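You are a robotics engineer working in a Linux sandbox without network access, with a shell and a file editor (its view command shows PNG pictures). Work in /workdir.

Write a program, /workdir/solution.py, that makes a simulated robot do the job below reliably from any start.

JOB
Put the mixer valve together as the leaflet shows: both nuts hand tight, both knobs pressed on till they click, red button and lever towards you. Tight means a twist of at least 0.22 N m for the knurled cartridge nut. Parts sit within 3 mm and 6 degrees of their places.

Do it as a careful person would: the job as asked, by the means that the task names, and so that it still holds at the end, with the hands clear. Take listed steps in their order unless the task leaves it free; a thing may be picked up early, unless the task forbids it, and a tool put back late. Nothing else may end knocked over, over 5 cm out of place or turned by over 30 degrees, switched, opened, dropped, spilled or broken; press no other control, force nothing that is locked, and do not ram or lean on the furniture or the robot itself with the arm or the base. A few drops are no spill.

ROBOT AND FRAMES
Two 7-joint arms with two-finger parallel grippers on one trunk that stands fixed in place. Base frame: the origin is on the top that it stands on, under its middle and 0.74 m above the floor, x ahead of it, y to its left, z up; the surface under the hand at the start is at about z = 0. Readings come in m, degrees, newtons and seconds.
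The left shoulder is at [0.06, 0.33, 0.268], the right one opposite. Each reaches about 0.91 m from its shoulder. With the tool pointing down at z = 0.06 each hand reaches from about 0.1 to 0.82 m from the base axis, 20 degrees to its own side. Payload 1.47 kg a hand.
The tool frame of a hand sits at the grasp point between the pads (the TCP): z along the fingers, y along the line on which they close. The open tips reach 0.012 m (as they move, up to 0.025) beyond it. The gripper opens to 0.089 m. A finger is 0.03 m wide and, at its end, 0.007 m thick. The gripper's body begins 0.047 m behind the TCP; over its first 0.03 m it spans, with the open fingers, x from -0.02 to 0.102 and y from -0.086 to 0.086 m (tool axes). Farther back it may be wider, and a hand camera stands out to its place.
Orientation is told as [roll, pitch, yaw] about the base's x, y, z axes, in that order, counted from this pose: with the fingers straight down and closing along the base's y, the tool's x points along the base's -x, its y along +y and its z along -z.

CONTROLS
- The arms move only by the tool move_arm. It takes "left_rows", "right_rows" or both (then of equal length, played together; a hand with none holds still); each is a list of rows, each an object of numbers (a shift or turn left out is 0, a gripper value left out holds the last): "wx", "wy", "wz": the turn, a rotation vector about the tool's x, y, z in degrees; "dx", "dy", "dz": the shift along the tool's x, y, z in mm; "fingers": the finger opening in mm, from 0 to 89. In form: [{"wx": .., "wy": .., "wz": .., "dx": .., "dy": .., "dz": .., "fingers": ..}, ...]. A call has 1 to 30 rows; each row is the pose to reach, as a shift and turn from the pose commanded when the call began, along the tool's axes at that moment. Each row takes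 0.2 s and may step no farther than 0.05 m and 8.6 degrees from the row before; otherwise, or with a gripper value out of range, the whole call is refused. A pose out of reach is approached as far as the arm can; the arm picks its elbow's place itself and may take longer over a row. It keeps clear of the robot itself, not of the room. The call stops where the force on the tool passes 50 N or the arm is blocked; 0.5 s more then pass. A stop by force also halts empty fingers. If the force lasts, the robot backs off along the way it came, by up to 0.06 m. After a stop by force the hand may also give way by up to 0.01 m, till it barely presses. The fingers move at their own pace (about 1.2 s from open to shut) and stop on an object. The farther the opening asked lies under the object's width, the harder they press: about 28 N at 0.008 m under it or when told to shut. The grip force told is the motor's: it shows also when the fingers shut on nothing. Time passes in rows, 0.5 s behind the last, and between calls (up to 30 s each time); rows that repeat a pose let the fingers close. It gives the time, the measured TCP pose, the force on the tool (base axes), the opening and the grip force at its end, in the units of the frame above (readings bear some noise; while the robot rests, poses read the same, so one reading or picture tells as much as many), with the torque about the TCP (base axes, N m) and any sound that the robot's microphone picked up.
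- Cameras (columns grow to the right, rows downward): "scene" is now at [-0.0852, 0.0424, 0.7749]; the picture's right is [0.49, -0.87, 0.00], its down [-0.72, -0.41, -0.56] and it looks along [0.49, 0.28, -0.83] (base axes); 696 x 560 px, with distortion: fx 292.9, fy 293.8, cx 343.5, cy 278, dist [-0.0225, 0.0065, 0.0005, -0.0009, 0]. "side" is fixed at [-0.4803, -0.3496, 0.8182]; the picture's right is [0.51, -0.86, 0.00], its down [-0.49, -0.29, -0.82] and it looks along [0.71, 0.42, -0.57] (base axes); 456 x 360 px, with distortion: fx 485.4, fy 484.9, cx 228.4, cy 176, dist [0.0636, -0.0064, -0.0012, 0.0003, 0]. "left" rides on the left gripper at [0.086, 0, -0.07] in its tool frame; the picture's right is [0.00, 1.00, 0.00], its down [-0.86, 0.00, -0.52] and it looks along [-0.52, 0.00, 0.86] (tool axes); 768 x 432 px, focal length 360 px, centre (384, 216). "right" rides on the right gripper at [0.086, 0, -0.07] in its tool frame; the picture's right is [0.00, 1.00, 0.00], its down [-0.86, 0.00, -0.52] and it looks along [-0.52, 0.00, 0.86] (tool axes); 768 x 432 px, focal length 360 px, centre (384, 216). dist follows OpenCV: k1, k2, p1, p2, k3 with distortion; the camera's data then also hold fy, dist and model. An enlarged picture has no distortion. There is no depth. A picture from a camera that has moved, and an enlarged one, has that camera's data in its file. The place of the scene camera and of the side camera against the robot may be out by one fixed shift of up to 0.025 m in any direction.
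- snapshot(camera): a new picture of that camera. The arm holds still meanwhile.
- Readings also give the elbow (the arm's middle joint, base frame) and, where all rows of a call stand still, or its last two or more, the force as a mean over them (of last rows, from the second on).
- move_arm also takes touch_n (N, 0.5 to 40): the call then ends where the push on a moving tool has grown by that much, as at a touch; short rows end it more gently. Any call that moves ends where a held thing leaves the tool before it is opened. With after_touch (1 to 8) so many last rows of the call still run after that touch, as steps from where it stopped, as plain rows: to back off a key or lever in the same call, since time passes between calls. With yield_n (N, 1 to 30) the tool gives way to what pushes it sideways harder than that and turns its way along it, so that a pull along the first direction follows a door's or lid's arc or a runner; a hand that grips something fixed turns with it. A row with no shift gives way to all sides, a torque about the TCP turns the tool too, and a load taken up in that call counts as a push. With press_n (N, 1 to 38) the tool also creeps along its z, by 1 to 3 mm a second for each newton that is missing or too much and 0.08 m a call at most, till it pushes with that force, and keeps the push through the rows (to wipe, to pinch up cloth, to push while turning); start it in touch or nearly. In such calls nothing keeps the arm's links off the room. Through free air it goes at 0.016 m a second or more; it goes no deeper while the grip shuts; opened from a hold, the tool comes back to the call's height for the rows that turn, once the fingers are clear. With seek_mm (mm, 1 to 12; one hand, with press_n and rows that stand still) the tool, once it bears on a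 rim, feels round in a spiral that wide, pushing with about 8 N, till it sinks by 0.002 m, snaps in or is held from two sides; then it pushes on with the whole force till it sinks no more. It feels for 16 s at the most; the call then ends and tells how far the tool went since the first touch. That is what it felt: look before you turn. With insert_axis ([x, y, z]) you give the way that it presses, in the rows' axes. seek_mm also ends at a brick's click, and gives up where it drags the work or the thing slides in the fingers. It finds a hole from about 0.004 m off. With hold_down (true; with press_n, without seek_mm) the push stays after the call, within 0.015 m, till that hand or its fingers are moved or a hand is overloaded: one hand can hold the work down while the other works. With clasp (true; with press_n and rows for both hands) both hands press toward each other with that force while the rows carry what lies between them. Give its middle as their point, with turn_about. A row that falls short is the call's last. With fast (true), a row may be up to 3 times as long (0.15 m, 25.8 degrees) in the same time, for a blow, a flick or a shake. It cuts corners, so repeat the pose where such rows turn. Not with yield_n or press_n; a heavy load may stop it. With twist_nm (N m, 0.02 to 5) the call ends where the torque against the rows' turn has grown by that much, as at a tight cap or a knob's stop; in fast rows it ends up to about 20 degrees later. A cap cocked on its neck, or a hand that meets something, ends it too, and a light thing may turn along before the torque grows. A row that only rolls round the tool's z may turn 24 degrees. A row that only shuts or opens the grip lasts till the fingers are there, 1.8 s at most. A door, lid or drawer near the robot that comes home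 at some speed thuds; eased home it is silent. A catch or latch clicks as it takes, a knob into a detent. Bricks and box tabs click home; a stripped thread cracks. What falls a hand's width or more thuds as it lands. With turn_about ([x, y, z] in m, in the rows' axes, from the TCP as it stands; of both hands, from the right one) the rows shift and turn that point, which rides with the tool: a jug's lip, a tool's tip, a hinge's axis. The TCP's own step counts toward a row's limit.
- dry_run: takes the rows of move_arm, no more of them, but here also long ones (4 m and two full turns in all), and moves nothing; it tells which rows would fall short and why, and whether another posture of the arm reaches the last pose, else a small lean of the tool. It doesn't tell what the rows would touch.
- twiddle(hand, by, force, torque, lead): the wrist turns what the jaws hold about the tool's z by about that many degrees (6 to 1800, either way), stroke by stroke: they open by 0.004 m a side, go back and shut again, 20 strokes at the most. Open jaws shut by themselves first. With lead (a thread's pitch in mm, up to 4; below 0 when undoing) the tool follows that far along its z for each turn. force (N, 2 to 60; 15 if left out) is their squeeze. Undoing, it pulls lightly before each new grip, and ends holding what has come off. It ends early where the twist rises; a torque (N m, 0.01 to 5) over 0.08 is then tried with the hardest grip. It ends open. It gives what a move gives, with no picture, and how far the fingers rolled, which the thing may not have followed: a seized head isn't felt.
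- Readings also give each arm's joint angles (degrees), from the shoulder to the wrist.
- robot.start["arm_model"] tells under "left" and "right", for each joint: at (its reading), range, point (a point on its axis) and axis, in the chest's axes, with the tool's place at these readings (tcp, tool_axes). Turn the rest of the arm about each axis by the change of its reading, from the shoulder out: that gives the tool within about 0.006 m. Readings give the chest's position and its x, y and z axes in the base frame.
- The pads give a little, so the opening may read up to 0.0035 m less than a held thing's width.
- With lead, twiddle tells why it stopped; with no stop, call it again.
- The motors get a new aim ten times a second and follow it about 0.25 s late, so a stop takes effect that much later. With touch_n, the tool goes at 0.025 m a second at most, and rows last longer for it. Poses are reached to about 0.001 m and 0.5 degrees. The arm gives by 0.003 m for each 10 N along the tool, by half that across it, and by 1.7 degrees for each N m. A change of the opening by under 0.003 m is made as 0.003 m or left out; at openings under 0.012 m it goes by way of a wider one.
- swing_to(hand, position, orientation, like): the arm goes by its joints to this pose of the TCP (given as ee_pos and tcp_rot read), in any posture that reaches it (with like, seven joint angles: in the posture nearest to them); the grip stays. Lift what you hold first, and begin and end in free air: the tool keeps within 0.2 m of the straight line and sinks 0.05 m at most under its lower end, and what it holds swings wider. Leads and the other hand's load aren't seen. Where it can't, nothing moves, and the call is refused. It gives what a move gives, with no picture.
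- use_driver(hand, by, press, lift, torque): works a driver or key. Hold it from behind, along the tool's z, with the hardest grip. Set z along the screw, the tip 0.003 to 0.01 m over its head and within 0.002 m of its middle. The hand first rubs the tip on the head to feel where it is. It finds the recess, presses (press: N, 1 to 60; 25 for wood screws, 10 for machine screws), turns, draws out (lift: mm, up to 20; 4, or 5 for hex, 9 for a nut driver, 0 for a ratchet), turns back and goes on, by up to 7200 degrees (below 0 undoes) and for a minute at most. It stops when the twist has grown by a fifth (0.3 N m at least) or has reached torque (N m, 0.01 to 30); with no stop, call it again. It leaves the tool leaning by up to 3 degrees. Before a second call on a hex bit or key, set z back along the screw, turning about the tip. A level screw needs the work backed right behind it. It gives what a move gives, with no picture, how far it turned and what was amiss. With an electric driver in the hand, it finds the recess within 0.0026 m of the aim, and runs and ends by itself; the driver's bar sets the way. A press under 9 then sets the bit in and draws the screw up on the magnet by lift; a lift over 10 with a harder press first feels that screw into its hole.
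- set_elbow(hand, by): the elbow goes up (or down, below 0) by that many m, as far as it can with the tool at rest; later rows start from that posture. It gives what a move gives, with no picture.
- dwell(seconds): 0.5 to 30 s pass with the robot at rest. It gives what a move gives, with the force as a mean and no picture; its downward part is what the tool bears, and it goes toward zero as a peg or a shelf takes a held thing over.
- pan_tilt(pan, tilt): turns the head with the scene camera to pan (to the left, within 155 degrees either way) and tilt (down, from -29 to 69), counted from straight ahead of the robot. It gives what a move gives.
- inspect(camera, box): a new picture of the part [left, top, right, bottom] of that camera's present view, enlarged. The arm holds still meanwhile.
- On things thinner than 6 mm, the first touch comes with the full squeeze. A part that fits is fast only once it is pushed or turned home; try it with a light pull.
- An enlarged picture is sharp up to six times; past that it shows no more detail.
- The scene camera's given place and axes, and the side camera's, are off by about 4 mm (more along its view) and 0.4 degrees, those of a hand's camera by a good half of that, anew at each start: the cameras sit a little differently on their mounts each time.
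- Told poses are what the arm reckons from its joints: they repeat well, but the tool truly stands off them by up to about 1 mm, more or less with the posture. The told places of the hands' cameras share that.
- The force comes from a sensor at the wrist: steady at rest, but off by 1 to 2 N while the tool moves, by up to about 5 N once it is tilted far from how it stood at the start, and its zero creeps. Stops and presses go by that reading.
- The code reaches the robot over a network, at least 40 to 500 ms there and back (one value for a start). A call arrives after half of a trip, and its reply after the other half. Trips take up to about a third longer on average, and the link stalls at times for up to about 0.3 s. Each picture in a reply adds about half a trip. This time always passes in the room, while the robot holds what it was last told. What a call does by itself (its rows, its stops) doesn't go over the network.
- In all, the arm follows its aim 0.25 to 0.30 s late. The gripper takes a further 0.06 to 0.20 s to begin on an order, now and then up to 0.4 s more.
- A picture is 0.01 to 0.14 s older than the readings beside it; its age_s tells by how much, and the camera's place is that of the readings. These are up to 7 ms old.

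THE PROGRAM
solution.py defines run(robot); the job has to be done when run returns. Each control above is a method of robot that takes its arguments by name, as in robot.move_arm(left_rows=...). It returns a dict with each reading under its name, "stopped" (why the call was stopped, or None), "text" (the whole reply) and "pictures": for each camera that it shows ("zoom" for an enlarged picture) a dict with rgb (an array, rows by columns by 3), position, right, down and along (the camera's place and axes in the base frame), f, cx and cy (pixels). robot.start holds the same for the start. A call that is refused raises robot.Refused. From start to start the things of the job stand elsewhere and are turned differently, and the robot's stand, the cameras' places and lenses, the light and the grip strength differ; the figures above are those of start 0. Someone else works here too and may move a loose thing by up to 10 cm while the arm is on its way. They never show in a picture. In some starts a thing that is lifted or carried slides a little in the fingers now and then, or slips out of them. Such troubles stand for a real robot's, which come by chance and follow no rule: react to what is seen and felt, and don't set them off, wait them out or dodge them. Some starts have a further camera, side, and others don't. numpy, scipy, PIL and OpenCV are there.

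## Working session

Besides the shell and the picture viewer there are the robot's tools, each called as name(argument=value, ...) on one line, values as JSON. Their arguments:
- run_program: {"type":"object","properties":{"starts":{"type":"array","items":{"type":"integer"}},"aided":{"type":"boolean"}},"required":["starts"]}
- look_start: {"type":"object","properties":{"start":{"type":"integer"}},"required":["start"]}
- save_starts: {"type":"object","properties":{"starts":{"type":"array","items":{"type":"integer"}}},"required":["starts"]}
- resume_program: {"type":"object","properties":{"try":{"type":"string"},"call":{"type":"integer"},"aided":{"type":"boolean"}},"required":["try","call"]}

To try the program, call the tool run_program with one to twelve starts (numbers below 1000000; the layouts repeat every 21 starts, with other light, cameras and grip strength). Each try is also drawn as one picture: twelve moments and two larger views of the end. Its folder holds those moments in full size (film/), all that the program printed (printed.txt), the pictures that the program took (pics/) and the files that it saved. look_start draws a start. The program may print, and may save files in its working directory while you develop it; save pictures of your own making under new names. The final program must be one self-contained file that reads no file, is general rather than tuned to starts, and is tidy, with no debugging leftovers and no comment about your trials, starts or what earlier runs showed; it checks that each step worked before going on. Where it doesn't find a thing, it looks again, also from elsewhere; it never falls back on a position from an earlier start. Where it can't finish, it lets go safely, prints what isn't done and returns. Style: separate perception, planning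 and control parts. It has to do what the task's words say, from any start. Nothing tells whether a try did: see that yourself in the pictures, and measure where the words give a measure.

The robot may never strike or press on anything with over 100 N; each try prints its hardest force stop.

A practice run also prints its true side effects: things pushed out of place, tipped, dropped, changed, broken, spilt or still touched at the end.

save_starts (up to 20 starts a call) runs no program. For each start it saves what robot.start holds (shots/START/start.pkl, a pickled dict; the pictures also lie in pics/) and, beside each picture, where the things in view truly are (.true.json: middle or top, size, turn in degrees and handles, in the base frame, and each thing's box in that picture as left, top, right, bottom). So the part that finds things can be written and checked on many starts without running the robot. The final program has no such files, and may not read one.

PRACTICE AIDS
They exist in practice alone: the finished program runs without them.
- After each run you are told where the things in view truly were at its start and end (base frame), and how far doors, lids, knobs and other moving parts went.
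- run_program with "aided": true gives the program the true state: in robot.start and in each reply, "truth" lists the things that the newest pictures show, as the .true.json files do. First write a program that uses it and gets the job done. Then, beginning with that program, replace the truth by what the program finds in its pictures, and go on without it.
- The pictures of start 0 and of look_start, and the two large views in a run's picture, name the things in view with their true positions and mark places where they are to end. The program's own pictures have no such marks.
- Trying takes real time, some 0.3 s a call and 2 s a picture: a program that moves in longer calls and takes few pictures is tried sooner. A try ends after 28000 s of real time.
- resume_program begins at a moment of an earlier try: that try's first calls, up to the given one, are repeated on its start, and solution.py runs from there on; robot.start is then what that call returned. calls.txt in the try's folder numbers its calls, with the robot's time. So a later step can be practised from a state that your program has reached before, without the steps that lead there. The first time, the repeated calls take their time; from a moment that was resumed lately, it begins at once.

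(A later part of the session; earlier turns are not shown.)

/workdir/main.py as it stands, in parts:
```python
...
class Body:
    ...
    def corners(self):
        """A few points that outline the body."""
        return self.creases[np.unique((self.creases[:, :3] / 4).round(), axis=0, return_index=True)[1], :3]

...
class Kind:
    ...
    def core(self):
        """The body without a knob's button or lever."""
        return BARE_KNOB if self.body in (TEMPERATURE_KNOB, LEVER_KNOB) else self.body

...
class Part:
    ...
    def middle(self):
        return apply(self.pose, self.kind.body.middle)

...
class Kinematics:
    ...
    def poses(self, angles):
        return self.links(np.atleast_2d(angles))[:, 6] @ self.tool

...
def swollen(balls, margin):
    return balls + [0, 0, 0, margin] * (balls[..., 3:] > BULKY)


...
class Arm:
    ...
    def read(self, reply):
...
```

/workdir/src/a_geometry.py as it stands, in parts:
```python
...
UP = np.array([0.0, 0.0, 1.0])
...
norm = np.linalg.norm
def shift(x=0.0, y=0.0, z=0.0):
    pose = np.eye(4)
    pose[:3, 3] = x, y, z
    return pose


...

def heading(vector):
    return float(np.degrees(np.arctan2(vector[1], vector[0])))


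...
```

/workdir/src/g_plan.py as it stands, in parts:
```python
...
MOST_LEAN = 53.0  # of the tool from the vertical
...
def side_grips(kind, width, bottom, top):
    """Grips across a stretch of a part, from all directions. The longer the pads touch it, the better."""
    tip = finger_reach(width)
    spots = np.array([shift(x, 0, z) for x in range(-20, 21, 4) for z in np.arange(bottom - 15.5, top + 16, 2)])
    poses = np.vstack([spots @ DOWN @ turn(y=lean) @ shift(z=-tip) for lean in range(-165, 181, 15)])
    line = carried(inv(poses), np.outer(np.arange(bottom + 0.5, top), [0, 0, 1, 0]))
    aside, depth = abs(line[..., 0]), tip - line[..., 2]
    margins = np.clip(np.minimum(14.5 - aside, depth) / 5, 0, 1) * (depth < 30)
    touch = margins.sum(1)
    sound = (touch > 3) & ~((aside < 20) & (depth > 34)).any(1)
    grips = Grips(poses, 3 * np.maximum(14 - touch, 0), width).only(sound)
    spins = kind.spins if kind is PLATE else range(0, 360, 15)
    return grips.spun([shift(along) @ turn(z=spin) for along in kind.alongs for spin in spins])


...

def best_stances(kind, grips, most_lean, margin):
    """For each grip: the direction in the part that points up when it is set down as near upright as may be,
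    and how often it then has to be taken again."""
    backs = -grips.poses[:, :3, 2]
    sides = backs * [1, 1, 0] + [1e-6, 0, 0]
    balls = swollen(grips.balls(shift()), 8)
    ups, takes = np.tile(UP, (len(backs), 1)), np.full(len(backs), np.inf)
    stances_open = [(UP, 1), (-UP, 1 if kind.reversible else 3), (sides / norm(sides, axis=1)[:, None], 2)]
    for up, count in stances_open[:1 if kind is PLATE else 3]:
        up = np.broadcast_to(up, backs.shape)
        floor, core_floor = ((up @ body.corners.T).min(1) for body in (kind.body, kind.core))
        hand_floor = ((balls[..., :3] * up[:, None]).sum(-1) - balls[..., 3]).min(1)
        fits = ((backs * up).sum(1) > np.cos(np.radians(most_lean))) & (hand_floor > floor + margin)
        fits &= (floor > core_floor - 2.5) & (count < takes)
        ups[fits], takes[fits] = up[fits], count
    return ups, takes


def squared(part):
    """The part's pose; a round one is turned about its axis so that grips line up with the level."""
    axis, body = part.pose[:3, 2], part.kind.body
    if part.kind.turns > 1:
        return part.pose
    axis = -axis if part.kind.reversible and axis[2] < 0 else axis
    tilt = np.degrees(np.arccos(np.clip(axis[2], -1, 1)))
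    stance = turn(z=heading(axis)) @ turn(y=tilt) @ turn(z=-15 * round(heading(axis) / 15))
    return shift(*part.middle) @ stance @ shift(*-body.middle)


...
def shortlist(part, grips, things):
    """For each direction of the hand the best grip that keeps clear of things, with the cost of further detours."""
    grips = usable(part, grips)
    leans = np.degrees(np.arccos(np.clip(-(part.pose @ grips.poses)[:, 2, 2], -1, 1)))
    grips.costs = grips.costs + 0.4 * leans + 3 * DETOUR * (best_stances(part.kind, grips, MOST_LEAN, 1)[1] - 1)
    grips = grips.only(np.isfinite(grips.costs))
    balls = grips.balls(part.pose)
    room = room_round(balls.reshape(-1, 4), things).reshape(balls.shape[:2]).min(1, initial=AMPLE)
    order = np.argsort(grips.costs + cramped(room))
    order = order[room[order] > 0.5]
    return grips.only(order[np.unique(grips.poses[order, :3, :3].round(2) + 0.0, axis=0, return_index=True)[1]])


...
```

```bash
cd /workdir; cat src/d_*.py
```

```text
# =============================================================================
# Perception: finding the valve, its surroundings and the loose parts
# =============================================================================

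LIKELY = 0.45  # the least score of a match that is worth a closer look
SURE = 0.55  # the least score of a match that is acted on
SPARE = 13.0  # the fingers open this much wider than a part


@dataclass(eq=False)
class Kind:
    """A sort of part: how it looks and how it is held."""
    name: str
    body: Body
    key: tuple  # the paint that gives it away: (paint, height, blob radius)
    bands: tuple  # the stretches by which it may be held, the usual one first: (width, bottom, top)
    tips: float  # height of the finger tips on the part in the usual grip
    turns: int = 1  # how many turns about the upright look different
    spins: tuple = tuple(range(0, 360, 15))  # turns of the hand in the usual grip
    alongs: tuple = (0,)  # places along its x at which it may be held

    @property
    def width(self):
        return self.bands[0][0]

    @property
    def core(self):
        """The body without a knob's button or lever."""
        return BARE_KNOB if self.body in (TEMPERATURE_KNOB, LEVER_KNOB) else self.body

    @property
    def reversible(self):
        return self.body in (SLEEVE, STOP_RING)


CARTRIDGE_BANDS = ((18.1, 27, 41), (24.0, 3, 26))
KNOB_GRIP = {"bands": ((41.4, 0, 27),), "tips": 11.0, "spins": (90, 60, 75, 105, 120, 240, 255, 270, 285, 300)}
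WHITE = Kind("white cartridge", WHITE_CARTRIDGE, (GREY, 32, 7), CARTRIDGE_BANDS, 29.0)
FLOW = Kind("blue cartridge", BLUE_CARTRIDGE, (BLUE, 24, 8), CARTRIDGE_BANDS, 29.0)
NUTS = Kind("cartridge nut", NUT, (BRASS, 13, 12), ((35.0, 0, 15),), 5.5)
RING = Kind("stop ring", STOP_RING, (RED, 7, 10), ((29.6, 0, 9),), 2.0)
SLEEVES = Kind("sleeve", SLEEVE, (DARK, 45, 12), ((42.3, 0, 45),), 27.0)
PLATE = Kind("face plate", FACE_PLATE, (GREY, 10, 30), ((56.0, 0, 8),), 1.5, 40, (0, 180), (0, -20, 20, -40, 40))
KNOB = Kind("temperature knob", TEMPERATURE_KNOB, (GREY, 29, 12), turns=18, **KNOB_GRIP)
LEVER = Kind("lever knob", LEVER_KNOB, (GREY, 29, 12), turns=24, **KNOB_GRIP)
KINDS = (WHITE, FLOW, NUTS, RING, SLEEVES, PLATE, KNOB, LEVER)


@dataclass(eq=False)
class Part:
    kind: Kind
    pose: np.ndarray
    score: float = 0.0

    @property
    def middle(self):
        return apply(self.pose, self.kind.body.middle)

    @property
    def bottom(self):
        return apply(self.pose, self.kind.body.creases[:, :3])[:, 2].min()

    @property
    def shape(self):
        return self.kind.body, self.pose


def level_grid(pose, half_x, half_y, step, height=0.0):
    x, y = np.meshgrid(np.arange(-half_x, half_x + 1, step), np.arange(-half_y, half_y + 1, step))
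    return apply(pose, np.dstack([x, y, np.full(x.shape, height)]).astype(float))


def wood_tones(view, points):
    """The bench's tones, from points of which most lie on bare wood."""
    rgb = view.sample(points).reshape(-1, 3)
    shades = tones(rgb[rgb.any(1)])
    return np.median(shades[shades[:, 1] > np.percentile(shades[:, 1], 20)], axis=0)


def blobs(view, grid, key, most, visible=None):
    """The points of a grid where a paint is densest; visible(points) tells where to trust the picture."""
    paint, height, radius = key
    points = grid + height * UP
    step = norm(grid[0, 1] - grid[0, 0])
    amount = paint_maps(view.sample(points), view.wood)[paint]
    if visible:
        amount *= cv2.resize(visible(points[1::3, 1::3]).astype(np.float32), amount.shape[::-1])
    density = cv2.GaussianBlur(amount, (0, 0), 0.7 * radius / step)
    density -= 0.6 * cv2.GaussianBlur(amount, (0, 0), 2.0 * radius / step)
    peaks = (density >= cv2.dilate(density, np.ones((int(radius / step) * 2 + 3,) * 2))) & (density > 0.05)
    return grid[peaks][np.argsort(-density[peaks])[:most]]


def turned(pose, angles, about=(0, 0, 0)):
    """The pose turned about the upright through one of its points."""
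    pivot = apply(pose, about)
    return [shift(*pivot) @ turn(z=angle) @ shift(*-pivot) @ pose for angle in angles]


def find_valve(view):
    """The valve's score and pose in a wide picture."""
    grid = level_grid(shift(380), 400, 600, 4)
    best = (0.0, None)
    for spot in blobs(view, grid, (BRASS, 45, 35), 3):
        coarse = view.near(spot, 200, 3.5)
        _, pose = best_match(coarse, VALVE, turned(shift(*spot), range(0, 360, 8)), disc(30, 5), most=90)
        fine = view.near(spot, 200, 1.3)
        fit = best_match(fine, VALVE, turned(pose, np.arange(-6, 7, 1.5)), disc(9, 1.5))
        best = fit if fit[0] > best[0] else best
    return best


def find_leaflet(view, valve):
    """The score and pose of the leaflet, which stands behind the valve."""
    pose = valve @ shift(y=230)
    for grain, span, reach in ((8.0, 36, 220), (4.0, 6, 30), (1.6, 2, 8)):
        angles = np.arange(-span, span + 0.1, grain / 2)
        score, pose = best_match(view.near(place(pose) + 130 * UP, 300 + reach, grain), LEAFLET,
                                 turned(pose, angles), disc(reach, 1.2 * grain))
    return score, pose


def find_wall(view, valve, leaflet):
    """A pose on the bench's back edge with y into the wall; just behind the leaflet if no edge shows."""
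    behind = apply(inv(valve) @ leaflet, [[-210, 90, 0], [210, 90, 0]])[:, 1].max()
    best = (0.012, valve @ shift(y=behind))
    for angle in np.arange(-8, 9):
        band = valve @ shift(y=behind + 110) @ turn(z=angle)
        rgb = view.sample(level_grid(band, 620, 140, 3))
        shades = cv2.blur(tones(rgb)[..., 1], (15, 1))
        fall = np.where(rgb[:-4].any(-1) & rgb[4:].any(-1), shades[:-4] - shades[4:], 0)
        strength = np.clip(fall, -0.1, 0.1).mean(1)
        if strength.max() > best[0]:
            best = (strength.max(), band @ shift(y=3 * (strength.argmax() + 2) - 140))
    return best[1]


def locate(view, kind, stance, spot, reach, turns, screens=()):
    """The best fit of a part in a given stance, with its middle within reach of a spot on the bench."""
    body = kind.body
    middle = apply(stance, body.middle)
    pose = shift(spot[0] - middle[0], spot[1] - middle[1]) @ stance
    centre = apply(pose, body.middle)
    grain = max(1.4, body.size / 35) if turns > 1 else 1.2
    coarse = view.near(centre, body.size + reach + 4, grain)
    _, pose = best_match(coarse, body, turned(pose, np.arange(turns) * 360 / turns, body.middle),
                         disc(reach, 1.5 * grain), screens, most=110)
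    fine = view.near(centre, body.size + reach + 4, max(0.8, 0.9 / view.density(centre)))
    angles = np.linspace(-1, 1, 5) * 200 / turns if turns > 1 else [0]
    score, pose = best_match(fine, body, turned(pose, angles, body.middle), disc(2.5 * grain, 0.8), screens)
    return Part(kind, pose, score)


def lean_plate(view, plate):
    """The best fit of the face plate, which may lie flat, on its rest, or lean on something."""
    close = view.near(plate.middle, 130, max(1.2, 0.9 / view.density(plate.middle)))
    sight = (view.eye - plate.middle) / (view.eye - plate.middle)[2]
    starts = [shift(*plate.middle + (height - plate.middle[2]) * sight) @ turn(z=yaw_of(plate.pose)) @ turn(*tilt)
              @ shift(*-FACE_PLATE.middle)
              for height, *tilt in ((4, 0, 0), (15, 0, 0), (11, 0, 5), (11, 0, -5), (11, 13, 0), (11, -13, 0))]
    if plate.middle[2] > 16 or tilt_of(plate.pose) > 6:
        starts.append(plate.pose)
    fits = []
    for start in starts:
        leans = tilt_of(start) > 1 or start is plate.pose
        _, pose = best_match(close, FACE_PLATE, turned(start, (-3, 0, 3), FACE_PLATE.middle), disc(7, 1.5), most=130)
        sigma = (3, 3, 3, 4, 2, 2) if leans else (3, 3, 1 + 2 * (start[2, 3] > 1), 0, 0, 2)
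        pose = refine(view, FACE_PLATE, pose, sigma, axes=pose, windows=(4, 3, 2, 1.2, 0.8, 0.6))
        fit = Part(PLATE, pose, score_of(view, FACE_PLATE, pose))
        if leans:
            fit.score -= 0.02 + 0.04 * (abs(fit.bottom) > 2.5) + 0.1 * (fit.middle[2] < 8)
        fits.append(fit)
    return max(fits, key=lambda fit: fit.score)


def score_at(close, body, pose, screens=()):
    return best_match(close, body, [pose], np.zeros((1, 3)), screens)[0]


def score_of(view, body, pose, screens=(), grain=0.6):
    centre = apply(pose, body.middle)
    return score_at(view.near(centre, body.size + 4, max(grain, 0.9 / view.density(centre))), body, pose, screens)


def overlap(a, b):
    """Whether two parts claim the same room."""
    small, big = sorted((a, b), key=lambda part: part.kind.body.size)
    if norm(a.middle - b.middle) > a.kind.body.size + b.kind.body.size:
        return False
    if small.kind is PLATE:
        return norm(a.middle - b.middle) < 60
    points = np.vstack([big.kind.body.skin[:, :3], big.kind.body.creases[:, :3]])
    inside = small.kind.body.distance(apply(inv(small.pose) @ big.pose, points)) < -3
    return inside.sum() > 2 or big.kind is not PLATE and norm(a.middle - b.middle) < 20


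def best_apart(parts, wanted):
    """The best parts that don't overlap, no more of a kind than are wanted."""
    kept, left = [], list(wanted)
    for part in sorted(parts, key=lambda p: -p.score):
        if part.kind in left and not any(overlap(part, other) for other in kept):
            kept.append(part)
            left.remove(part.kind)
    return kept


def find_standing(view, kind, grid, visible):
    """Where a picture may show a part on its foot, on a grid."""
    for spot in blobs(view, grid, kind.key, 6 if kind.key[0] == GREY else 4, visible):
        part = locate(view, kind, shift(), spot, 30 if kind is PLATE else 20, kind.turns)
        if kind is PLATE and part.score > 0.35:
            part = lean_plate(view, part)
        if visible(part.middle[None])[0]:
            yield part


def stances(kind):
    """Turnings that point a part's axis in all directions."""
    rings = ((0, 1), (30, 6), (60, 12), (90, 24), (120, 12), (150, 6), (180, 1))
    return [turn(z=azimuth) @ turn(y=tilt) for tilt, count in rings if tilt <= 90 or not kind.reversible
            for azimuth in range(0, 180 if tilt == 90 and kind.reversible else 360, 360 // count)]


def swivelled(pose, about, turns):
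    """The pose turned by rotation vectors of its own frame about one of its points."""
    return [pose @ shift(*about) @ turn(*vector) @ shift(*-about) for vector in turns]


def resting(view, body, pose, level):
    """The pose slid along the line of sight until the body rests on a level."""
    sight = view.eye - apply(pose, body.middle)
    return shift(*sight * (level - apply(pose, body.creases[:, :3])[:, 2].min()) / sight[2]) @ pose


def evidence(view, body, pose, score, screens):
    """A score, weighted by how much of the picture the pose explains and by the colours that it hides."""
    pixels = view.project(apply(pose, edge_points(view, body, pose, screens)[:, :3]))
    cells = np.unique(np.floor(pixels / view.density(place(pose)) / 2.5) @ [1, 1j])
    shown = body.skin_from(apply(inv(pose), view.eye), pose[2, :3], 60)[:, 6]
    hidden = [paint for paint in (RED, BLUE, BRASS) if paint in body.skin[:, 6] and (shown == paint).sum() < 3]
    return score * len(cells) ** 0.25 * 0.88 ** len(hidden)


def settle(view, kind, pose, level, steady, screens):
    """A round part from a rough pose: either steady on a level, or leaning or lying on something above it."""
    core, about = kind.core, kind.core.middle
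    centre = apply(pose, about)
    close = view.near(centre, kind.body.size + 22, max(0.7, 0.9 / view.density(centre)))
    sight = (view.eye - centre) / (view.eye - centre)[2]
    if steady:
        _, pose = best_match(close, core, turned(pose, np.arange(-9, 10, 3), about), disc(3, 0.75), screens)
    else:
        for step, heights in ((12, (0, 9, 18)), (7, (-4, 0, 4)), (4, (0,))):
            offsets = np.vstack([disc(0.35 * step, 0.12 * step) + height * sight for height in heights])
            _, pose = best_match(close, core, swivelled(pose, about, disc(step, step)), offsets, screens, most=160)
    if kind.turns > 1:
        rolls = swivelled(pose, about, [(0, 0, angle) for angle in range(0, 360, 8)])
        pose = max(rolls, key=lambda p: evidence(close, kind.body, p, score_at(close, kind.body, p, screens), screens))
    sigma = (2, 2, 0.3, 0.5, 0.5, 4) if steady else (2, 2, 4, 4, 4, 4)
    pose = refine(view, kind.body, pose, sigma, screens, windows=(1.8, 1.2, 0.8, 0.6, 0.5))
    if Part(kind, pose).bottom < -2 and not steady:
        pose = resting(view, kind.body, pose, 0)
    return Part(kind, pose, score_of(view, kind.body, pose, screens))


def find_fallen(view, kind, spot, reach, screens=()):
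    """The best fit of a round part in any stance, near a spot on what it lies on."""
    core, centre = kind.core, spot + 16 * UP
    coarse = view.near(centre, core.size + reach + 16, 1.3)
    rough = []
    for stance in stances(kind):
        pose = resting(view, core, shift(*centre - apply(stance, core.middle)) @ stance, spot[2])
        score, pose = best_match(coarse, core, [pose], disc(reach, 1.8), screens, most=130)
        rough.append((evidence(coarse, core, pose, score, screens), pose))
    poses = [pose for _, pose in sorted(rough, key=lambda fit: -fit[0])]
    steadies = [pose for pose in poses if round(tilt_of(pose)) % 90 == 0]
    fits = [(1.0, settle(view, kind, pose, spot[2], True, screens)) for pose in steadies[:4]]
    fits += [(0.93, settle(view, kind, pose, spot[2], False, screens)) for pose in poses[:4]]
    return max(fits, key=lambda fit: fit[0] * evidence(view, *fit[1].shape, fit[1].score, screens))[1]


def find_fallen_plate(view, spot, reach):
    """The best fit of the face plate at any slant, near a spot on what it lies on."""
    tilts = ((0, 0), (0, 10), (0, -10), (0, 22), (0, -22), (20, 0), (-20, 0), (40, 0), (-40, 0))
    stances_tried = [shift(z=spot[2] - Part(PLATE, turn(*tilt)).bottom) @ turn(*tilt) for tilt in tilts]
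    fits = sorted((locate(view, PLATE, stance, spot, reach, PLATE.turns) for stance in stances_tried),
                  key=lambda fit: -fit.score)
    return max((lean_plate(view, lean_plate(view, fit)) for fit in fits[:3]), key=lambda fit: fit.score)


def find_strays(view, kind, grid, visible, screens, others, hints=()):
    """Where a picture may show a part in any stance: near the hints, or on a grid apart from the other parts."""
    paint, height, radius = kind.key
    spots = list(hints)
    for spot in blobs(view, grid, (GREY if paint == DARK else paint, min(height, 33), radius), 24, visible):
        point = np.array([spot + height * UP])
        behind = point + np.linspace(-0.2, 0.2, 21)[:, None] * (point - view.eye)
        if all(norm((spot - other)[:2]) > 16 for other in spots) and not any(
                other.kind.body.distance(apply(inv(other.pose), behind)).min() < 1 for other in others):
            spots.append(spot)
    for spot in spots[:3 if kind is PLATE else 6]:
        part = find_fallen_plate(view, spot, 36) if kind is PLATE else find_fallen(view, kind, spot, 22, screens)
        points = apply(part.pose, kind.body.corners)
        if np.mean(np.any([body.contains(apply(inv(pose), points)) for body, pose in screens], axis=0)) < 0.2:
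            yield part


def refind(view, part, screens=()):
    """A part at rest, measured in a close picture."""
    kind, body = part.kind, part.kind.body
    if kind is PLATE:
        return lean_plate(view, part)
    close = view.near(part.middle, body.size + 12, 0.6)
    turns = kind.turns > 1 or 5 < tilt_of(part.pose) < 175
    starts = turned(part.pose, np.arange(-9, 10, 3) if turns else [0], kind.core.middle)
    _, pose = best_match(close, body, starts, disc(6, 0.6), screens)
    pose = refine(view, body, pose, (2, 2, 0.7, 0, 0, 3 * turns), screens, windows=(1.2, 0.7, 0.45))
    return Part(kind, pose, score_of(view, body, pose, screens))


def find_in_hand(view, part, tool, opening):
    """A held part, which may have slid or swung between the pads since it was at `part.pose`."""
    body, screens = part.kind.body, [(fingers_body(opening), tool)]
    close = view.near(part.middle, body.size + 18, 0.6 if body.size < 60 else 1.0)
    pads = tool @ shift(z=finger_reach(opening) - 8)
    offsets = disc(12, 0.75)[:, [0, 2, 1]] @ tool[:3, :3].T

    def fitted(start):
        pose = refine(view, body, start, (2, 0.5, 2, 0.5, 3, 3 * (part.kind.turns > 1)), screens, tool,
                      windows=(1.2, 0.8, 0.5, 0.4, 0.4))
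        return Part(part.kind, pose, score_of(view, body, pose, screens, 0.25))

    best = fitted(part.pose)
    for swings_tried in ((0,), (-6, 6), (-12, 12, -18, 18, -25, 25)):
        starts = [pads @ turn(y=swing) @ inv(pads) @ part.pose for swing in swings_tried]
        if part.kind in (KNOB, LEVER):
            starts = [start @ turn(z=roll) for start in starts for roll in (-6, 0, 6)]
        for start in starts:
            fit = fitted(best_match(close, body, [start], offsets, screens)[1])
            best = fit if fit.score > best.score + 0.03 else best
        if best.score > 0.62:
            break
    return best


def find_on_seat(view, kind, seat, screens):
    """A part on or above its seat, where it may also have stuck askew."""
    body = kind.body
    close = view.near(apply(seat, body.middle) + 12 * UP, body.size + 30, 0.6 if kind is not PLATE else 1.0)

    def fitted(starts, reach, tilt):
        offsets = np.vstack([disc(reach, reach / (2 + (reach > 2))) + rise * UP for rise in np.arange(-2, 44, 0.75)])
        _, pose = best_match(close, body, starts, offsets, screens)
        sigma = (reach / 2, reach / 2, 2, tilt, tilt, 3 * (kind.turns > 1))
        pose = refine(view, body, pose, sigma, screens, windows=(1.2, 0.8, 0.5, 0.4))
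        return Part(kind, pose, score_of(view, body, pose, screens))

    straight = fitted([seat], 1.2, 1)
    if straight.score > 0.7:
        return straight
    yaws = range(-24, 25, 12) if kind in (KNOB, LEVER) else range(-4, 5, 4) if kind is PLATE else [0]
    starts = [pose for yaw in yaws for pose in swivelled(seat @ turn(z=yaw), kind.core.middle, disc(16, 8))]
    askew = fitted(starts, 4.5, 4)
    return askew if askew.score > straight.score + 0.08 else straight


def find_valve_closely(view, valve):
    """The valve's score and pose in a hand's picture, from a rough pose."""
    close = view.near(place(valve), 200, 2.0)
    score, pose = best_match(close, VALVE, turned(valve, range(-6, 7, 2)), disc(45, 2.5), most=130)
    return score, refine(view, VALVE, pose, (3, 3, 0, 0, 0, 2), windows=(4, 3, 2, 1.2))


def find_bores(view, valve):
    """Where the mouths of the two bores show in a close picture."""
    close = view.near(apply(valve, [0, 0, 60]), 100, 0.6)
    _, pose = best_match(close, VALVE_TOP, turned(valve, range(-2, 3)), disc(13, 0.7))
    pose = refine(view, VALVE_TOP, pose, (1, 1, 3, 0, 0, 1), windows=(1.2, 0.9, 0.7, 0.5))
    return view.project(apply(pose, MOUTHS))


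def fit_mount(views, valve):
    """From pictures of the valve from several sides: how the camera is off its given place, and the valve's pose."""
    sigma = np.array([2.5, 2.5, 3, 0.15, 0.15, 0.15, 4, 4, 1])
    bores = [find_bores(view, valve) for view in views]

    def placement(x, view):
        return view.pose @ nudge(x[:6]), valve @ shift(*x[6:8]) @ turn(z=x[8])

    def misses(x):
        rows = [x / sigma]
        for view, pixels in zip(views, bores):
            camera, pose = placement(x, view)
            mouths = apply(pose, MOUTHS)
            rows.append((view.posed(camera).project(mouths) - pixels).ravel() / view.density(mouths[0]) / 0.3)
        return np.concatenate(rows)

    x = least_squares(misses, np.zeros(9)).x
    x = fit_edges(views, VALVE_TOP, placement, sigma, windows=(0.9, 0.7, 0.5, 0.4, 0.4), start=x)
    return nudge(x[:6]), placement(x, views[0])[1]


def align_to_valve(view, valve):
    """The view with its camera shifted so that it shows the valve where that is known to be."""
    score, seen = best_match(view.near(place(valve), 200, 1.3), VALVE, [valve], disc(45, 1.5), most=130)
    if score < LIKELY:
        return view
    camera = shift(*place(valve) - place(seen)) @ view.pose
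    sight = view.near(place(valve), 1, 1).pose

    def placement(x, _):
        return shift(*sight[:3, :3] @ x) @ camera, valve

    fit = fit_edges([view], VALVE, placement, (3, 3, 12), windows=(4, 3, 2, 1.5, 1.5))
    return view.posed(placement(fit, view)[0])
```

```bash
cd /workdir; cat tools/wrap.py tools/build.py tools/x_drop.py tools/dev.py tools/drops.py tools/sim.py /tmp/r3.py tools/lg.py
```

```text
"""Dev wrapper: runs main.py with logging."""
import sys,time,pickle,traceback,os,types
import numpy as np
def run(robot):
    M=types.ModuleType('mainmod');sys.modules['mainmod']=M
    exec(compile(SOURCE,'main.py','exec'),M.__dict__)
    np.set_printoptions(precision=2,suppress=True,linewidth=250)
    log=open('log.txt','w');rec=[];state={'t':0,'n':0}
    def L(*a): print('%6.1f #%d'%(state['t'],state['n']),*a,file=log,flush=True)
    M.L=L
    def f(x): return np.round(np.asarray(x,float),1).tolist()
    class R:
        Refused=robot.Refused;start=robot.start
        def __getattr__(s,name):
            def call(**kw):
                state['n']+=1
                try: r=getattr(robot,name)(**kw)
                except robot.Refused as e: L('REFUSED',name,e);raise
                state['t']=r.get('time',state['t'])
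                if 'truth' in r and r['truth']: state['truth']=r['truth']
                h=kw.get('hand') or ('left' if 'left_rows' in kw else 'right' if 'right_rows' in kw else None)
                if h and h+'_ee_pos' in r:
                    ex=[l for l in r['text'].split('\n') if l and 'joints allow' not in l and not l.startswith(('left_','right_','chest','head pan','time','stopped'))]
                    o={k:v for k,v in kw.items() if k not in('hand','left_rows','right_rows','position','orientation','like')}
                    rows=kw.get(h+'_rows')
                    L('  ',name[:5],h[0],(len(rows),{k:round(v,1) for k,v in rows[-1].items() if abs(v)>.05 or k=='fingers'}) if rows else '',o or '','->',f(np.array(r[h+'_ee_pos'])*1000),r[h+'_tcp_rot'],'q',np.round(r[h+'_joint angles']).astype(int).tolist(),
                      ('dq %.0f'%abs(np.array(r[h+'_joint angles'])-kw['like']).max()) if 'like' in kw else '','F',r[h+'_contact_force'],'Mz',r[h+'_moment'][2],'w',round(r[h+'_width']*1000,1),(r['stopped'] or '')[:110],ex or '')
                if name in('inspect','snapshot'): state['told']=M.camera_pose(list(r['pictures'].values())[0])
                return r
            return call
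    orig=M.Arm.look
    def look(s,*a):
        v=orig(s,*a);v.n=state['n'];v.tool=s.pose;v.hand=s.hand;v.told=state['told'];return v
    M.Arm.look=look
    def six(p): return f(M.as_six(p))
    def P(p): return '%s %.2f %s y%.1f t%.1f'%(p.kind.name,p.score,f(M.place(p.pose)),M.yaw_of(p.pose),M.tilt_of(p.pose))
    def hook(owner,name,after=None,before=None):
        o=getattr(owner,name,None)
        if o is None: return
        def w(*a,**k):
            if before: before(*a,**k)
            t=time.process_time()
            try: r=o(*a,**k)
            except Exception as e:
                if not getattr(e,'seen',0):
                    e.seen=1;L('EXC in',name,repr(e));print('%.0f'%state['t'],name,repr(e)[:110])
                raise
            dt=time.process_time()-t
            if after: after(r,dt,*a,**k)
            return r
        setattr(owner,name,w)
    def keep(tag,view,**kw): rec.append(dict(tag=tag,n=getattr(view,'n',state['n']),camera=view.pose,tcp=getattr(view,'tool',None),hand=getattr(view,'hand',None),told=getattr(view,'told',None),wood=view.wood,**kw))
    hook(M,'find_valve',lambda r,dt,*a:L('valve',round(r[0],2),six(r[1]) if r[1] is not None else None,'wood',a[0].wood))
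    hook(M,'find_leaflet',lambda r,dt,*a:L('leaflet',round(r[0],2),six(r[1])))
    hook(M,'find_wall',lambda r,dt,*a:L('wall',six(M.inv(a[1])@r)))
    hook(M,'find_valve_closely',lambda r,dt,*a:L('valve closely',round(r[0],2),six(r[1]),'wood',a[0].wood))
    def fm(r,dt,views,valve):
        L('mount error',M.as_six(r[0]),'valve',M.as_six(r[1]),[round(M.score_of(v.posed(v.pose@r[0]),M.VALVE_TOP,r[1]),2) for v in views])
        for v in views: keep('cal',v,error=r[0],valve=r[1])
    hook(M,'fit_mount',fm)
    NOM=M.frame([0,1,0],[-.856,0,-.517],[-.517,0,.856],[86,0,-70])
    hook(M.Lookout,'calibrate',lambda r,dt,s,arm:L('mount vs nominal',arm.hand,M.as_six(M.inv(NOM)@arm.mount)))
    hook(M,'align_to_valve',lambda r,dt,*a:L('scene shift',f(r.eye-a[0].eye)))
    def ob(r,dt,s,view,*a,**k):
        L('observe %.1fs'%dt,' | '.join(P(p) for p in s.world.loose));keep('observe',view,parts=[(p.kind.name,p.pose,p.score) for p in s.world.loose],valve=s.world.valve,leaflet=s.world.leaflet,wall=s.world.wall,angles=[x.angles for x in s.arms],openings=[x.opening for x in s.arms],wanted=[k.name for k in s.wanted],mounted=[(p.kind.name,p.pose) for p in s.world.mounted],window=a)
    hook(M.Lookout,'observe',ob)
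    def rf(r,dt,view,part,*a): L('refind',P(r),'was',P(part));keep('refind',view,kind=r.kind.name,pose=r.pose,start=part.pose,score=r.score)
    hook(M,'refind',rf)
    def ih(r,dt,view,part,tool,opening):
        a,b=M.inv(tool)@part.pose,M.inv(tool)@r.pose
        L('in hand %.1fs'%dt,r.kind.name,round(r.score,2),'change',M.place(b)-M.place(a),M.as_six(b@M.inv(a))[3:],'hold',M.place(b));keep('hand',view,kind=r.kind.name,pose=r.pose,start=part.pose,tool=tool,opening=opening,score=r.score)
    hook(M,'find_in_hand',ih)
    def os_(r,dt,view,kind,seat,screens):
        L('on seat',kind.name,round(r.score,2),M.as_six(M.inv(seat)@r.pose));keep('seat',view,kind=kind.name,pose=r.pose,start=seat,score=r.score)
    hook(M,'find_on_seat',os_)
    def ap(tag): return lambda r,dt,*a,**k:L(tag,'%.1fs'%dt,(r.arm.hand,round(float(r.cost),2),'direct' if r.direct else 'INDIRECT',f(M.place(r.low)),'lean %.0f'%(180-M.tilt_of(r.low)),np.round(r.low_angles).astype(int).tolist()) if r else None)
    hook(M,'plan_grasp',ap('plan_grasp'));hook(M,'plan_set_down',ap('plan_set_down'));hook(M,'plan_search_view',ap('plan_search'))
    hook(M,'plan_travel',lambda r,dt,*a:(dt>1 or r is None) and L('plan_travel %.1fs'%dt,r and [len(x) for x in r]))
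    hook(M.Fitter,'carry_out',before=lambda s,step:L('=== STEP',step.name))
    hook(M.Fitter,'insert',lambda r,dt,s,arm,step:L('inserted: foot %.1f over rest'%(arm.held().pose[2,3]-step.rest),'off',M.place(M.inv(step.seat(arm.valve))@arm.held().pose)[:2]))
    for o,n in ((M.Fitter,'fit'),(M.Fitter,'set_down'),(M.Lookout,'travel'),(M.Fitter,'withdraw')): hook(o,n)
    t0=time.time()
    try:
        EXTRA(M,L,state,keep) if EXTRA else None
        M.run(R())
    except Exception:
        L(traceback.format_exc());print(traceback.format_exc()[-500:])
    finally:
        pickle.dump(rec,open('rec.pkl','wb'));print('t',state['t'],'real %.0f cpu %.0f'%(time.time()-t0,time.process_time()))
import sys;sys.path.insert(0,'/workdir/tools')
import dev
extra=open(sys.argv[1]).read() if len(sys.argv)>1 else 'EXTRA=None\n'
open('/workdir/solution.py','w').write('SOURCE='+repr(dev.src)+'\n'+extra+open('/workdir/tools/wrap.py').read())
def EXTRA(M,L,state,keep):
    import numpy as np
    NAMES={'white':M.WHITE,'blue':M.FLOW,'nut':M.NUTS,'ring':M.RING,'sleeve':M.SLEEVES,'plate':M.PLATE,'temperature':M.KNOB,'lever':M.LEVER}
    def run(robot):
        lk=M.Lookout(robot);lk.prepare();F=M.Fitter(lk);W=lk.world
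        rng=np.random.default_rng(int(abs(robot.start['left_ee_pos'][0])*1e5)+int(robot.start['pictures']['scene']['f']*10))
        order=[M.WHITE,M.NUTS,M.KNOB,M.SLEEVES,M.FLOW,M.LEVER,M.RING,M.PLATE]
        fallen=[]
        def view_from(p,h,tol):
            c=[]
            for arm in W.arms:
                poses=np.array([M.upright_tool([p[0],p[1],h],y)@M.shift(tol) for y in range(0,360,30)])
                c+=M.rate(W,arm,poses,poses,rng.uniform(0,10,len(poses)),[70])
            a=M.cheapest(c);lk.travel(a);return a.arm
        for kind in order:
            try:
                parts=[p for p in W.loose if p.kind is kind and all(M.norm(p.middle-f)>70 for f in fallen)]
                if not parts: continue
                ap=F.take(parts[0],None)
                if not ap: continue
                arm=ap.arm
                tgt=M.apply(W.valve,[rng.uniform(-220,220),rng.uniform(-190,70),0])
                foot=rng.uniform(70,150) if M.norm(tgt-M.place(W.valve))>170 else rng.uniform(110,150)
                tl=rng.uniform(0,25)*(rng.random()<.6)
                poses=np.array([M.shift(tgt[0],tgt[1],foot)@M.turn(z=y)@M.turn(x=tl*.5,y=tl)@M.inv(arm.load.pose) for y in range(0,360,30)])
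                lk.travel(M.cheapest(M.rate(W,arm,poses,poses,np.zeros(12),[70])))
                arm.load=None;v=rng.uniform(0,22);d=M.inv(arm.pose)[:3,:3]@(-W.valve[:3,1]*.7+W.valve[:3,0]*rng.uniform(-1,1))*v
                arm.play([dict(dx=d[0]*k,dy=d[1]*k,dz=d[2]*k,**({'fingers':min(89,kind.width+30)} if k>1 else {})) for k in range(1,6)])
                arm.grip(80);at=M.place(arm.pose)
                a2=view_from(at,250,30);v=a2.look();T=state.get('truth',[])
                T=T.get('things',T) if isinstance(T,dict) else T
                key=[k for k,x in NAMES.items() if x is kind][0]
                c=sorted([t for t in T if key in t['name']],key=lambda t:M.norm(np.array(t['centre'])*1000-at))
                info=dict(kind=kind.name,at=at,truth=T,valve=W.valve,leaflet=W.leaflet,wall=W.wall,angles=[x.angles for x in W.arms],openings=[x.opening for x in W.arms],parts=[(p.kind.name,p.pose,p.score) for p in W.loose],mounted=[])
                keep('far',v,f=v.focal,**info)
                L('DROP',kind.name,'foot %.0f tilt %.0f'%(foot,tl),c[:1],'dist',c and M.norm((np.array(c[0]['centre'])*1000-at)[:2]))
                if c:
                    p=np.array(c[0]['centre'])*1000;fallen.append(p)
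                    print(key,c[0]['tilt'],round(p[2]),round(M.norm((p-at)[:2])),end='; ')
                    a2=view_from(p,max(p[2],10)+115,0 if kind is not M.PLATE else 25);v=a2.look();T=state.get('truth',[]);T=T.get('things',T) if isinstance(T,dict) else T
                    info.update(truth=T,at=p,angles=[x.angles for x in W.arms],openings=[x.opening for x in W.arms])
                    keep('near',v,f=v.focal,**info)
                    v=a2.look(p,kind.body.size+12);keep('zoom',v,f=v.focal,**info)
                    W.loose.append(M.Part(M.SLEEVES if kind is M.PLATE else M.PLATE if 0 else kind,M.shift(p[0],p[1],max(p[2]-20,0)),0.01)) if 0 else None
                else: print(key,'unseen',end='; ')
            except (M.Setback,M.GiveUp) as e:
                L('skip',repr(e))
                for a in W.arms: a.let_go(80)
    M.run=run
import sys,json,glob,pickle,time,os
sys.path.insert(0,'/workdir')
src=''.join(open(f).read()+'\n' for f in sorted(glob.glob('/workdir/src/[a-z]_*.py'))).rstrip()+'\n'
if not os.path.exists('/workdir/main.py') or open('/workdir/main.py').read()!=src: open('/workdir/main.py','w').write(src)
import main as M
from main import *
np.set_printoptions(precision=2,suppress=True,linewidth=220)
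WOOD=np.array([.27,.42,4.95])
def load(f,wood=WOOD):
    j=json.load(open(f.replace('.png','.json')));rgb=cv2.imread(f)[:,:,::-1].copy()
    v=View(rgb,frame(j['right'],j['down'],j['along'],np.array(j['position'])*1000),j['f'],(j['cx'],j['cy']),wood);v.name=f;return v
def overlay(v,items,k=1,screens=()):
    im=cv2.resize(v.rgb[:,:,::-1],None,fx=k,fy=k,interpolation=cv2.INTER_CUBIC if k>1 else cv2.INTER_AREA)
    for it in items:
        b,p=it[:2];t=edge_points(v,b,p,screens)
        for u in v.project(apply(p,t[:,:3])):
            if abs(u).max()<1e4: cv2.circle(im,tuple(((u*k-.5)*16).astype(int).tolist()),12,it[3] if len(it)>3 else (0,255,0),-1,cv2.LINE_AA,4)
        if len(it)>2 and it[2]: cv2.putText(im,it[2],tuple(np.clip(v.project(place(p))*k+[8,-8],[0,14],1e4).astype(int).tolist()),0,.5,(255,255,0),1,cv2.LINE_AA)
    return im
def sheet(ims,cols,out='/tmp/m1.png'):
    h=max(i.shape[0] for i in ims);w=max(i.shape[1] for i in ims)
    ims=[cv2.copyMakeBorder(i,0,h-i.shape[0],0,w-i.shape[1],cv2.BORDER_CONSTANT) for i in ims]
    while len(ims)%cols: ims.append(ims[0]*0)
    cv2.imwrite(out,np.vstack([np.hstack(ims[i:i+cols]) for i in range(0,len(ims),cols)]))
def truth(n):
    T={}
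    for f in glob.glob(f'/workdir/shots/{n%21}/pics/*.true.json'):
        for t in json.load(open(f))['things']: T[(t['name'],tuple(t['centre']))]=t
    return list(T.values())
def recs(run):
    run='/workdir/runs/'+run
    rec=pickle.load(open(run+'/rec.pkl','rb'))
    J=[(f,json.load(open(f))) for f in sorted(glob.glob(run+'/pics/*.json')) if '.true' not in f]
    for r in rec:
        r['view']=None
        if r.get('told') is None: continue
        c=[f for f,j in J if norm(np.array(j['position'])*1000-place(r['told']))<1e-6 and (('zoom' in f)==(r['tag'] not in('observe','far','near'))) and ('f' not in r or abs(j['f']-r['f'])<1e-6)]
        if c: r['file']=c[0].replace('.json','.png');r['view']=load(r['file'],r['wood']).posed(r['camera'])
    return rec
KN={k.name:k for k in KINDS}
class Fake:
    Refused=Exception
    def __init__(s,n): s.start=pickle.load(open(f'/workdir/shots/{n%21 if n%21<20 else 0}/start.pkl','rb'))
def world_from(run,r):
    rb=Fake(int(run.split('start')[1]));arms=[Arm(rb,'left'),Arm(rb,'right')]
    for a,q,o in zip(arms,r['angles'],r['openings']): a.angles=q;a.opening=o;a.pose=a.kin.poses(q)[0];a.valve=r['valve']
    w=World(arms,r['valve'],r['leaflet'],r['wall'])
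    w.loose=[Part(KN[n],p,s) for n,p,s in r['parts']];w.mounted=[Part(KN[n],p) for n,p in r['mounted']]
    return w
def P(p): return '%s %.2f %s y%.0f t%.0f'%(p.kind.name,p.score,place(p.pose).round(1),yaw_of(p.pose),tilt_of(p.pose))
import sys;sys.path.insert(0,'/workdir/tools')
from dev import *
NAMES={'white':WHITE,'blue':FLOW,'nut':NUTS,'ring':RING,'sleeve':SLEEVES,'plate':PLATE,'temperature':KNOB,'lever':LEVER}
KEY={v.name:k for k,v in NAMES.items()}
def drops(runs=None):
    out=[]
    for d in sorted(glob.glob('/workdir/runs/018_start*')) if runs is None else runs:
        run=os.path.basename(d);R=[r for r in recs(run) if r['tag'] in('far','near','zoom')]
        for i,r in enumerate(R):
            if r['tag']=='far' and i+2<len(R) and R[i+1]['tag']=='near':
                z=R[i+2];c=sorted([t for t in z['truth'] if KEY[r['kind']] in t['name']],key=lambda t:norm(np.array(t['centre'])*1000-z['at']))
                if c: out.append(dict(run=run,kind=KN[r['kind']],far=r,near=R[i+1],zoom=z,t=c[0],c=np.array(c[0]['centre'])*1000))
    return out
if __name__=='__main__':
    D=drops();print(len(D));ims=[]
    for i,d in enumerate(D):
        if d['kind'] is PLATE or (d['kind'] in (FLOW,RING,WHITE) and d['c'][2]<13 and i%3): continue
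        v=d['zoom']['view'].near(d['c'],44,44/110);im=overlay(v,[])
        cv2.putText(im,'%d t%d z%.0f'%(i,d['t']['tilt'],d['c'][2]),(4,14),0,.5,(255,255,0),1,cv2.LINE_AA);ims.append((KINDS.index(d['kind']),im))
    sheet([im for k,im in sorted(ims,key=lambda x:x[0])],8)
def cached():
    D=pickle.load(open('/tmp/drops.pkl','rb'))
    for d in D: d['kind']=KN[d['kind']]
    return D
def vw(r): return load(r['file'],r['wood']).posed(r['camera'])
"""offline planning chain"""
import sys;sys.path.insert(0,'/workdir/tools')
from dev import *
VS=pickle.load(open('/workdir/valves.pkl','rb'))
NAMES={'white':WHITE,'blue':FLOW,'nut':NUTS,'ring':RING,'sleeve':SLEEVES,'plate':PLATE,'temperature':KNOB,'lever':LEVER}
def mkworld(n):
    rb=Fake(n);V={0:shift(395.3,140.9)@turn(z=-135),2:shift(395.3,140.9)@turn(z=-135)}.get(n,VS[n][0])
    V=shift(*place(V))@turn(z=45*round(yaw_of(V)/45))
    T=truth(n);L=[t for t in T if t['name']=='leaflet'][0]
    W=World([Arm(rb,'left'),Arm(rb,'right')],V,shift(L['centre'][0]*1000,L['centre'][1]*1000)@turn(z=L['yaw']),V@shift(y=400))
    for a in W.arms: a.valve=V
    for t in T:
        for k,kind in NAMES.items():
            if k in t['name']:
                R=turn(z=t['yaw']);c=np.array(t['centre'])*1000-apply(R,kind.body.middle)
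                W.loose.append(Part(kind,shift(c[0],c[1],t['foot_top_z'][0]*1000 if t['tilt']==0 else 12)@R))
    return W
def go(W,g):
    t=time.time();r=plan_travel(W,g);dt=time.time()-t
    if r: o=W.other(g.arm);o.angles=r[0][-1];o.pose=o.kin.poses(o.angles)[0]
    g.arm.angles=g.angles;g.arm.pose=g.high
    return ('NOROUTE' if r is None else '')+('(route %.0fs)'%dt if dt>3 else '')
def chain(W,p,seat,trace=None):
    s='';kind=p.kind
    for n in range(5):
        t=time.time();g=plan_grasp(W,p,seat);dt=time.time()-t
        if not g: return s+' NO GRASP',99
        a=g.arm;a.opening=g.width+SPARE
        s+=' [t%.0f %s r%.0f c%.0f w%.0f lean%.0f q3 %.0f q5 %.0f q6 %.0f %.1fs]'%(tilt_of(p.pose),a.hand[0],norm(place(g.low)[:2]-a.kin.base[:2]),g.cost,g.width,180-tilt_of(g.low),*g.low_angles[[2,4,5]],dt)+go(W,g)
        if trace is not None: trace.append((p,g))
        W.loose=[x for x in W.loose if x is not p];a.load=Part(kind,inv(g.low)@squared(p));a.span=a.opening=g.width
        pl=plan_placing(W,a,kind,a.load.pose,seat) if g.direct else plan_set_down(W,a,[])
        if not pl: a.load=None;return s+' NOPLACE',99
        s+=go(W,pl);hold=a.load.pose;a.load=None
        if g.direct: return s,n
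        p=Part(kind,pl.low@hold);W.loose.append(p);s+=' ->lean%.0f'%(180-tilt_of(pl.low))
        if trace is not None: trace.append((p,pl))
    return s+' LOOP',99
if __name__=='__main__':
  for n in map(int,sys.argv[1:]):
    W=mkworld(n)
    for st in STEPS:
        c=[p for p in W.loose if p.kind is st.kind]
        if not c: continue
        s,k=chain(W,c[0],st.seat(W.valve));W.loose=[x for x in W.loose if x is not c[0]];W.mounted.append(Part(st.kind,st.seat(W.valve)))
        if k or 'NO' in s or '(' in s or float(s.split(' c')[1].split()[0])>85: print(n,st.kind.name,s,flush=True)
import sys;sys.path.insert(0,'/workdir/tools')
from sim import *
from drops import cached,vw,KEY
part=int(sys.argv[1]);sel=[int(x) for x in sys.argv[2:]]
F=pickle.load(open('/tmp/fits%d.pkl'%part,'rb')) if os.path.exists('/tmp/fits%d.pkl'%part) else {}
for i,d in enumerate(cached()):
    if i%2!=part or (sel and i not in sel): continue
    k=d['kind'];v=vw(d['near']);c=d['c'];W=world_from(d['run'],d['near'])
    if i not in F:
        spot=c*[1,1,0]
        b=find_fallen(v,k,spot+[5,-4,0],18,W.screens()) if k is not PLATE else find_fallen_plate(v,spot+[8,-6,0],36)
        F[i]=(b.pose,b.score);pickle.dump(F,open('/tmp/fits%d.pkl'%part,'wb'))
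    p=Part(k,*F[i]);W.loose=[x for x in W.loose if not overlap(x,p)]+[p]
    st=[s for s in STEPS if s.kind is k][0]
    s,n=chain(W,p,st.seat(W.valve))
    import re
    if not sel: s=re.sub(r' q3 0| q5 \S+ q6 \S+| \S+s(?=\])| r\d+','',s)
    if n or k is PLATE: print(i,KEY[k.name],'e%.0f'%norm(p.middle-c),'' if k is not PLATE else '%.2f t%d'%(p.score,d['t']['tilt']),s,flush=True)
import sys,re
# lg.py RUN [from to] [-m]   compact log; -m shows moves
a=[x for x in sys.argv[1:] if x[0]!='-'];mv='-m' in sys.argv;ob='-o' in sys.argv
import glob
f=glob.glob('/workdir/runs/'+a[0]+'/log.txt')[0];lo,hi=(float(a[1]),float(a[2])) if len(a)>1 else (0,1e9)
for l in open(f):
    try: t=float(l[:6])
    except: print(l.rstrip());continue
    if not lo<=t<=hi: continue
    l=re.sub(r'\["(left|right) joints allow[^"]*"\]','',l.rstrip());l=re.sub(r' +',' ',l).replace(', ',',').replace('np.float64','')
    l=re.sub(r'stopped in row (\d+) \((left|right) hand\): the force on the tool changed[^\[]*',r'TOUCH@\1 ',l).replace("'","").replace('touch_n','t')
    ismove=re.search(r'#\d+ (move_|swing|twidd|dwell)',l)
    if ismove and not mv and 'twidd' not in l and 'stopped' not in l and 'heard' not in l: continue
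    if ' observe ' in l and not ob: continue
    print(l[:330 if ' observe ' not in l else 700])
```

```bash
cd /workdir; cp -r src /tmp/src_bak_019; python3 - <<'E'
import re
p='src/g_plan.py';s=open(p).read()
a=s.index('def best_stances');b=s.index('def squared')
s=s[:a]+'''def best_stances(kind, grips, most_lean, margin):
    """For each grip: the direction in the part that points up when it is let go as near upright as may be,
    the one that points up once it has settled, and how often it then has to be taken again."""
    backs = -grips.poses[:, :3, 2]
    balls = swollen(grips.balls(shift()), 8)
    ups, settled = np.tile(UP, (2, len(backs), 1))
    takes = np.full(len(backs), np.inf)
    tipping = np.degrees(np.arctan2(kind.core.high[1], kind.core.middle[2]))
    choices = [(UP, tipping, 1), (-UP, tipping if kind.reversible else 0, 1 if kind.reversible else 3),
               (unit(backs * [1, 1, 0]), 90 - tipping, 2)]
    for rest, limit, count in choices[:1 if kind is PLATE else 3]:
        rest = np.broadcast_to(rest, backs.shape)
        toward_hand = unit(backs - (backs * rest).sum(1)[:, None] * rest)
        for slant in np.radians(np.arange(0, min(limit / 2, 25) + 0.1, 2.5)):
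            up = unit(np.cos(slant) * rest + np.sin(slant) * toward_hand)
            floor, core_floor = ((up @ body.corners.T).min(1) for body in (kind.body, kind.core))
            hand_floor = ((balls[..., :3] * up[:, None]).sum(-1) - balls[..., 3]).min(1)
            fits = ((backs * up).sum(1) > np.cos(np.radians(most_lean))) & (hand_floor > floor + margin)
            fits &= (floor > core_floor - 2.5) & (count < takes)
            ups[fits], settled[fits], takes[fits] = up[fits], rest[fits], count
    return ups, settled, takes


'''+s[b:]
s=s.replace("for lean in range(-165, 181, 15)","for lean in range(-170, 181, 10)")
s=s.replace("best_stances(part.kind, grips, MOST_LEAN, 1)[1] - 1","best_stances(part.kind, grips, MOST_LEAN, 1)[2] - 1")
open(p,'w').write(s)
p='src/a_geometry.py';s=open(p).read()
s=s.replace('''def heading(vector):''','''def unit(vectors):
    return vectors / np.maximum(norm(vectors, axis=-1, keepdims=True), 1e-9)


def heading(vector):''')
open(p,'w').write(s)
E
grep -n "best_stances" src/*.py; ls runs | tail -30; ls /tmp/fits*
```

```text
src/g_plan.py:72:def best_stances(kind, grips, most_lean, margin):
src/g_plan.py:120:    grips.costs = grips.costs + 0.4 * leans + 3 * DETOUR * (best_stances(part.kind, grips, MOST_LEAN, 1)[2] - 1)
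src/g_plan.py:258:    up = best_stances(kind, grip, MOST_LEAN + 12, -2.5)[0][0]
014_start0
014_start10
014_start2
014_start4
015_start1
015_start10
015_start11
015_start12
015_start2
015_start3
015_start4
015_start5
015_start6
015_start7
015_start8
015_start9
016_start3
017_start3
018_start21
018_start23
018_start24
018_start25
018_start26
018_start27
018_start28
018_start32
018_start33
018_start35
018_start37
018_start41
/tmp/fits0.pkl
/tmp/fits1.pkl
```

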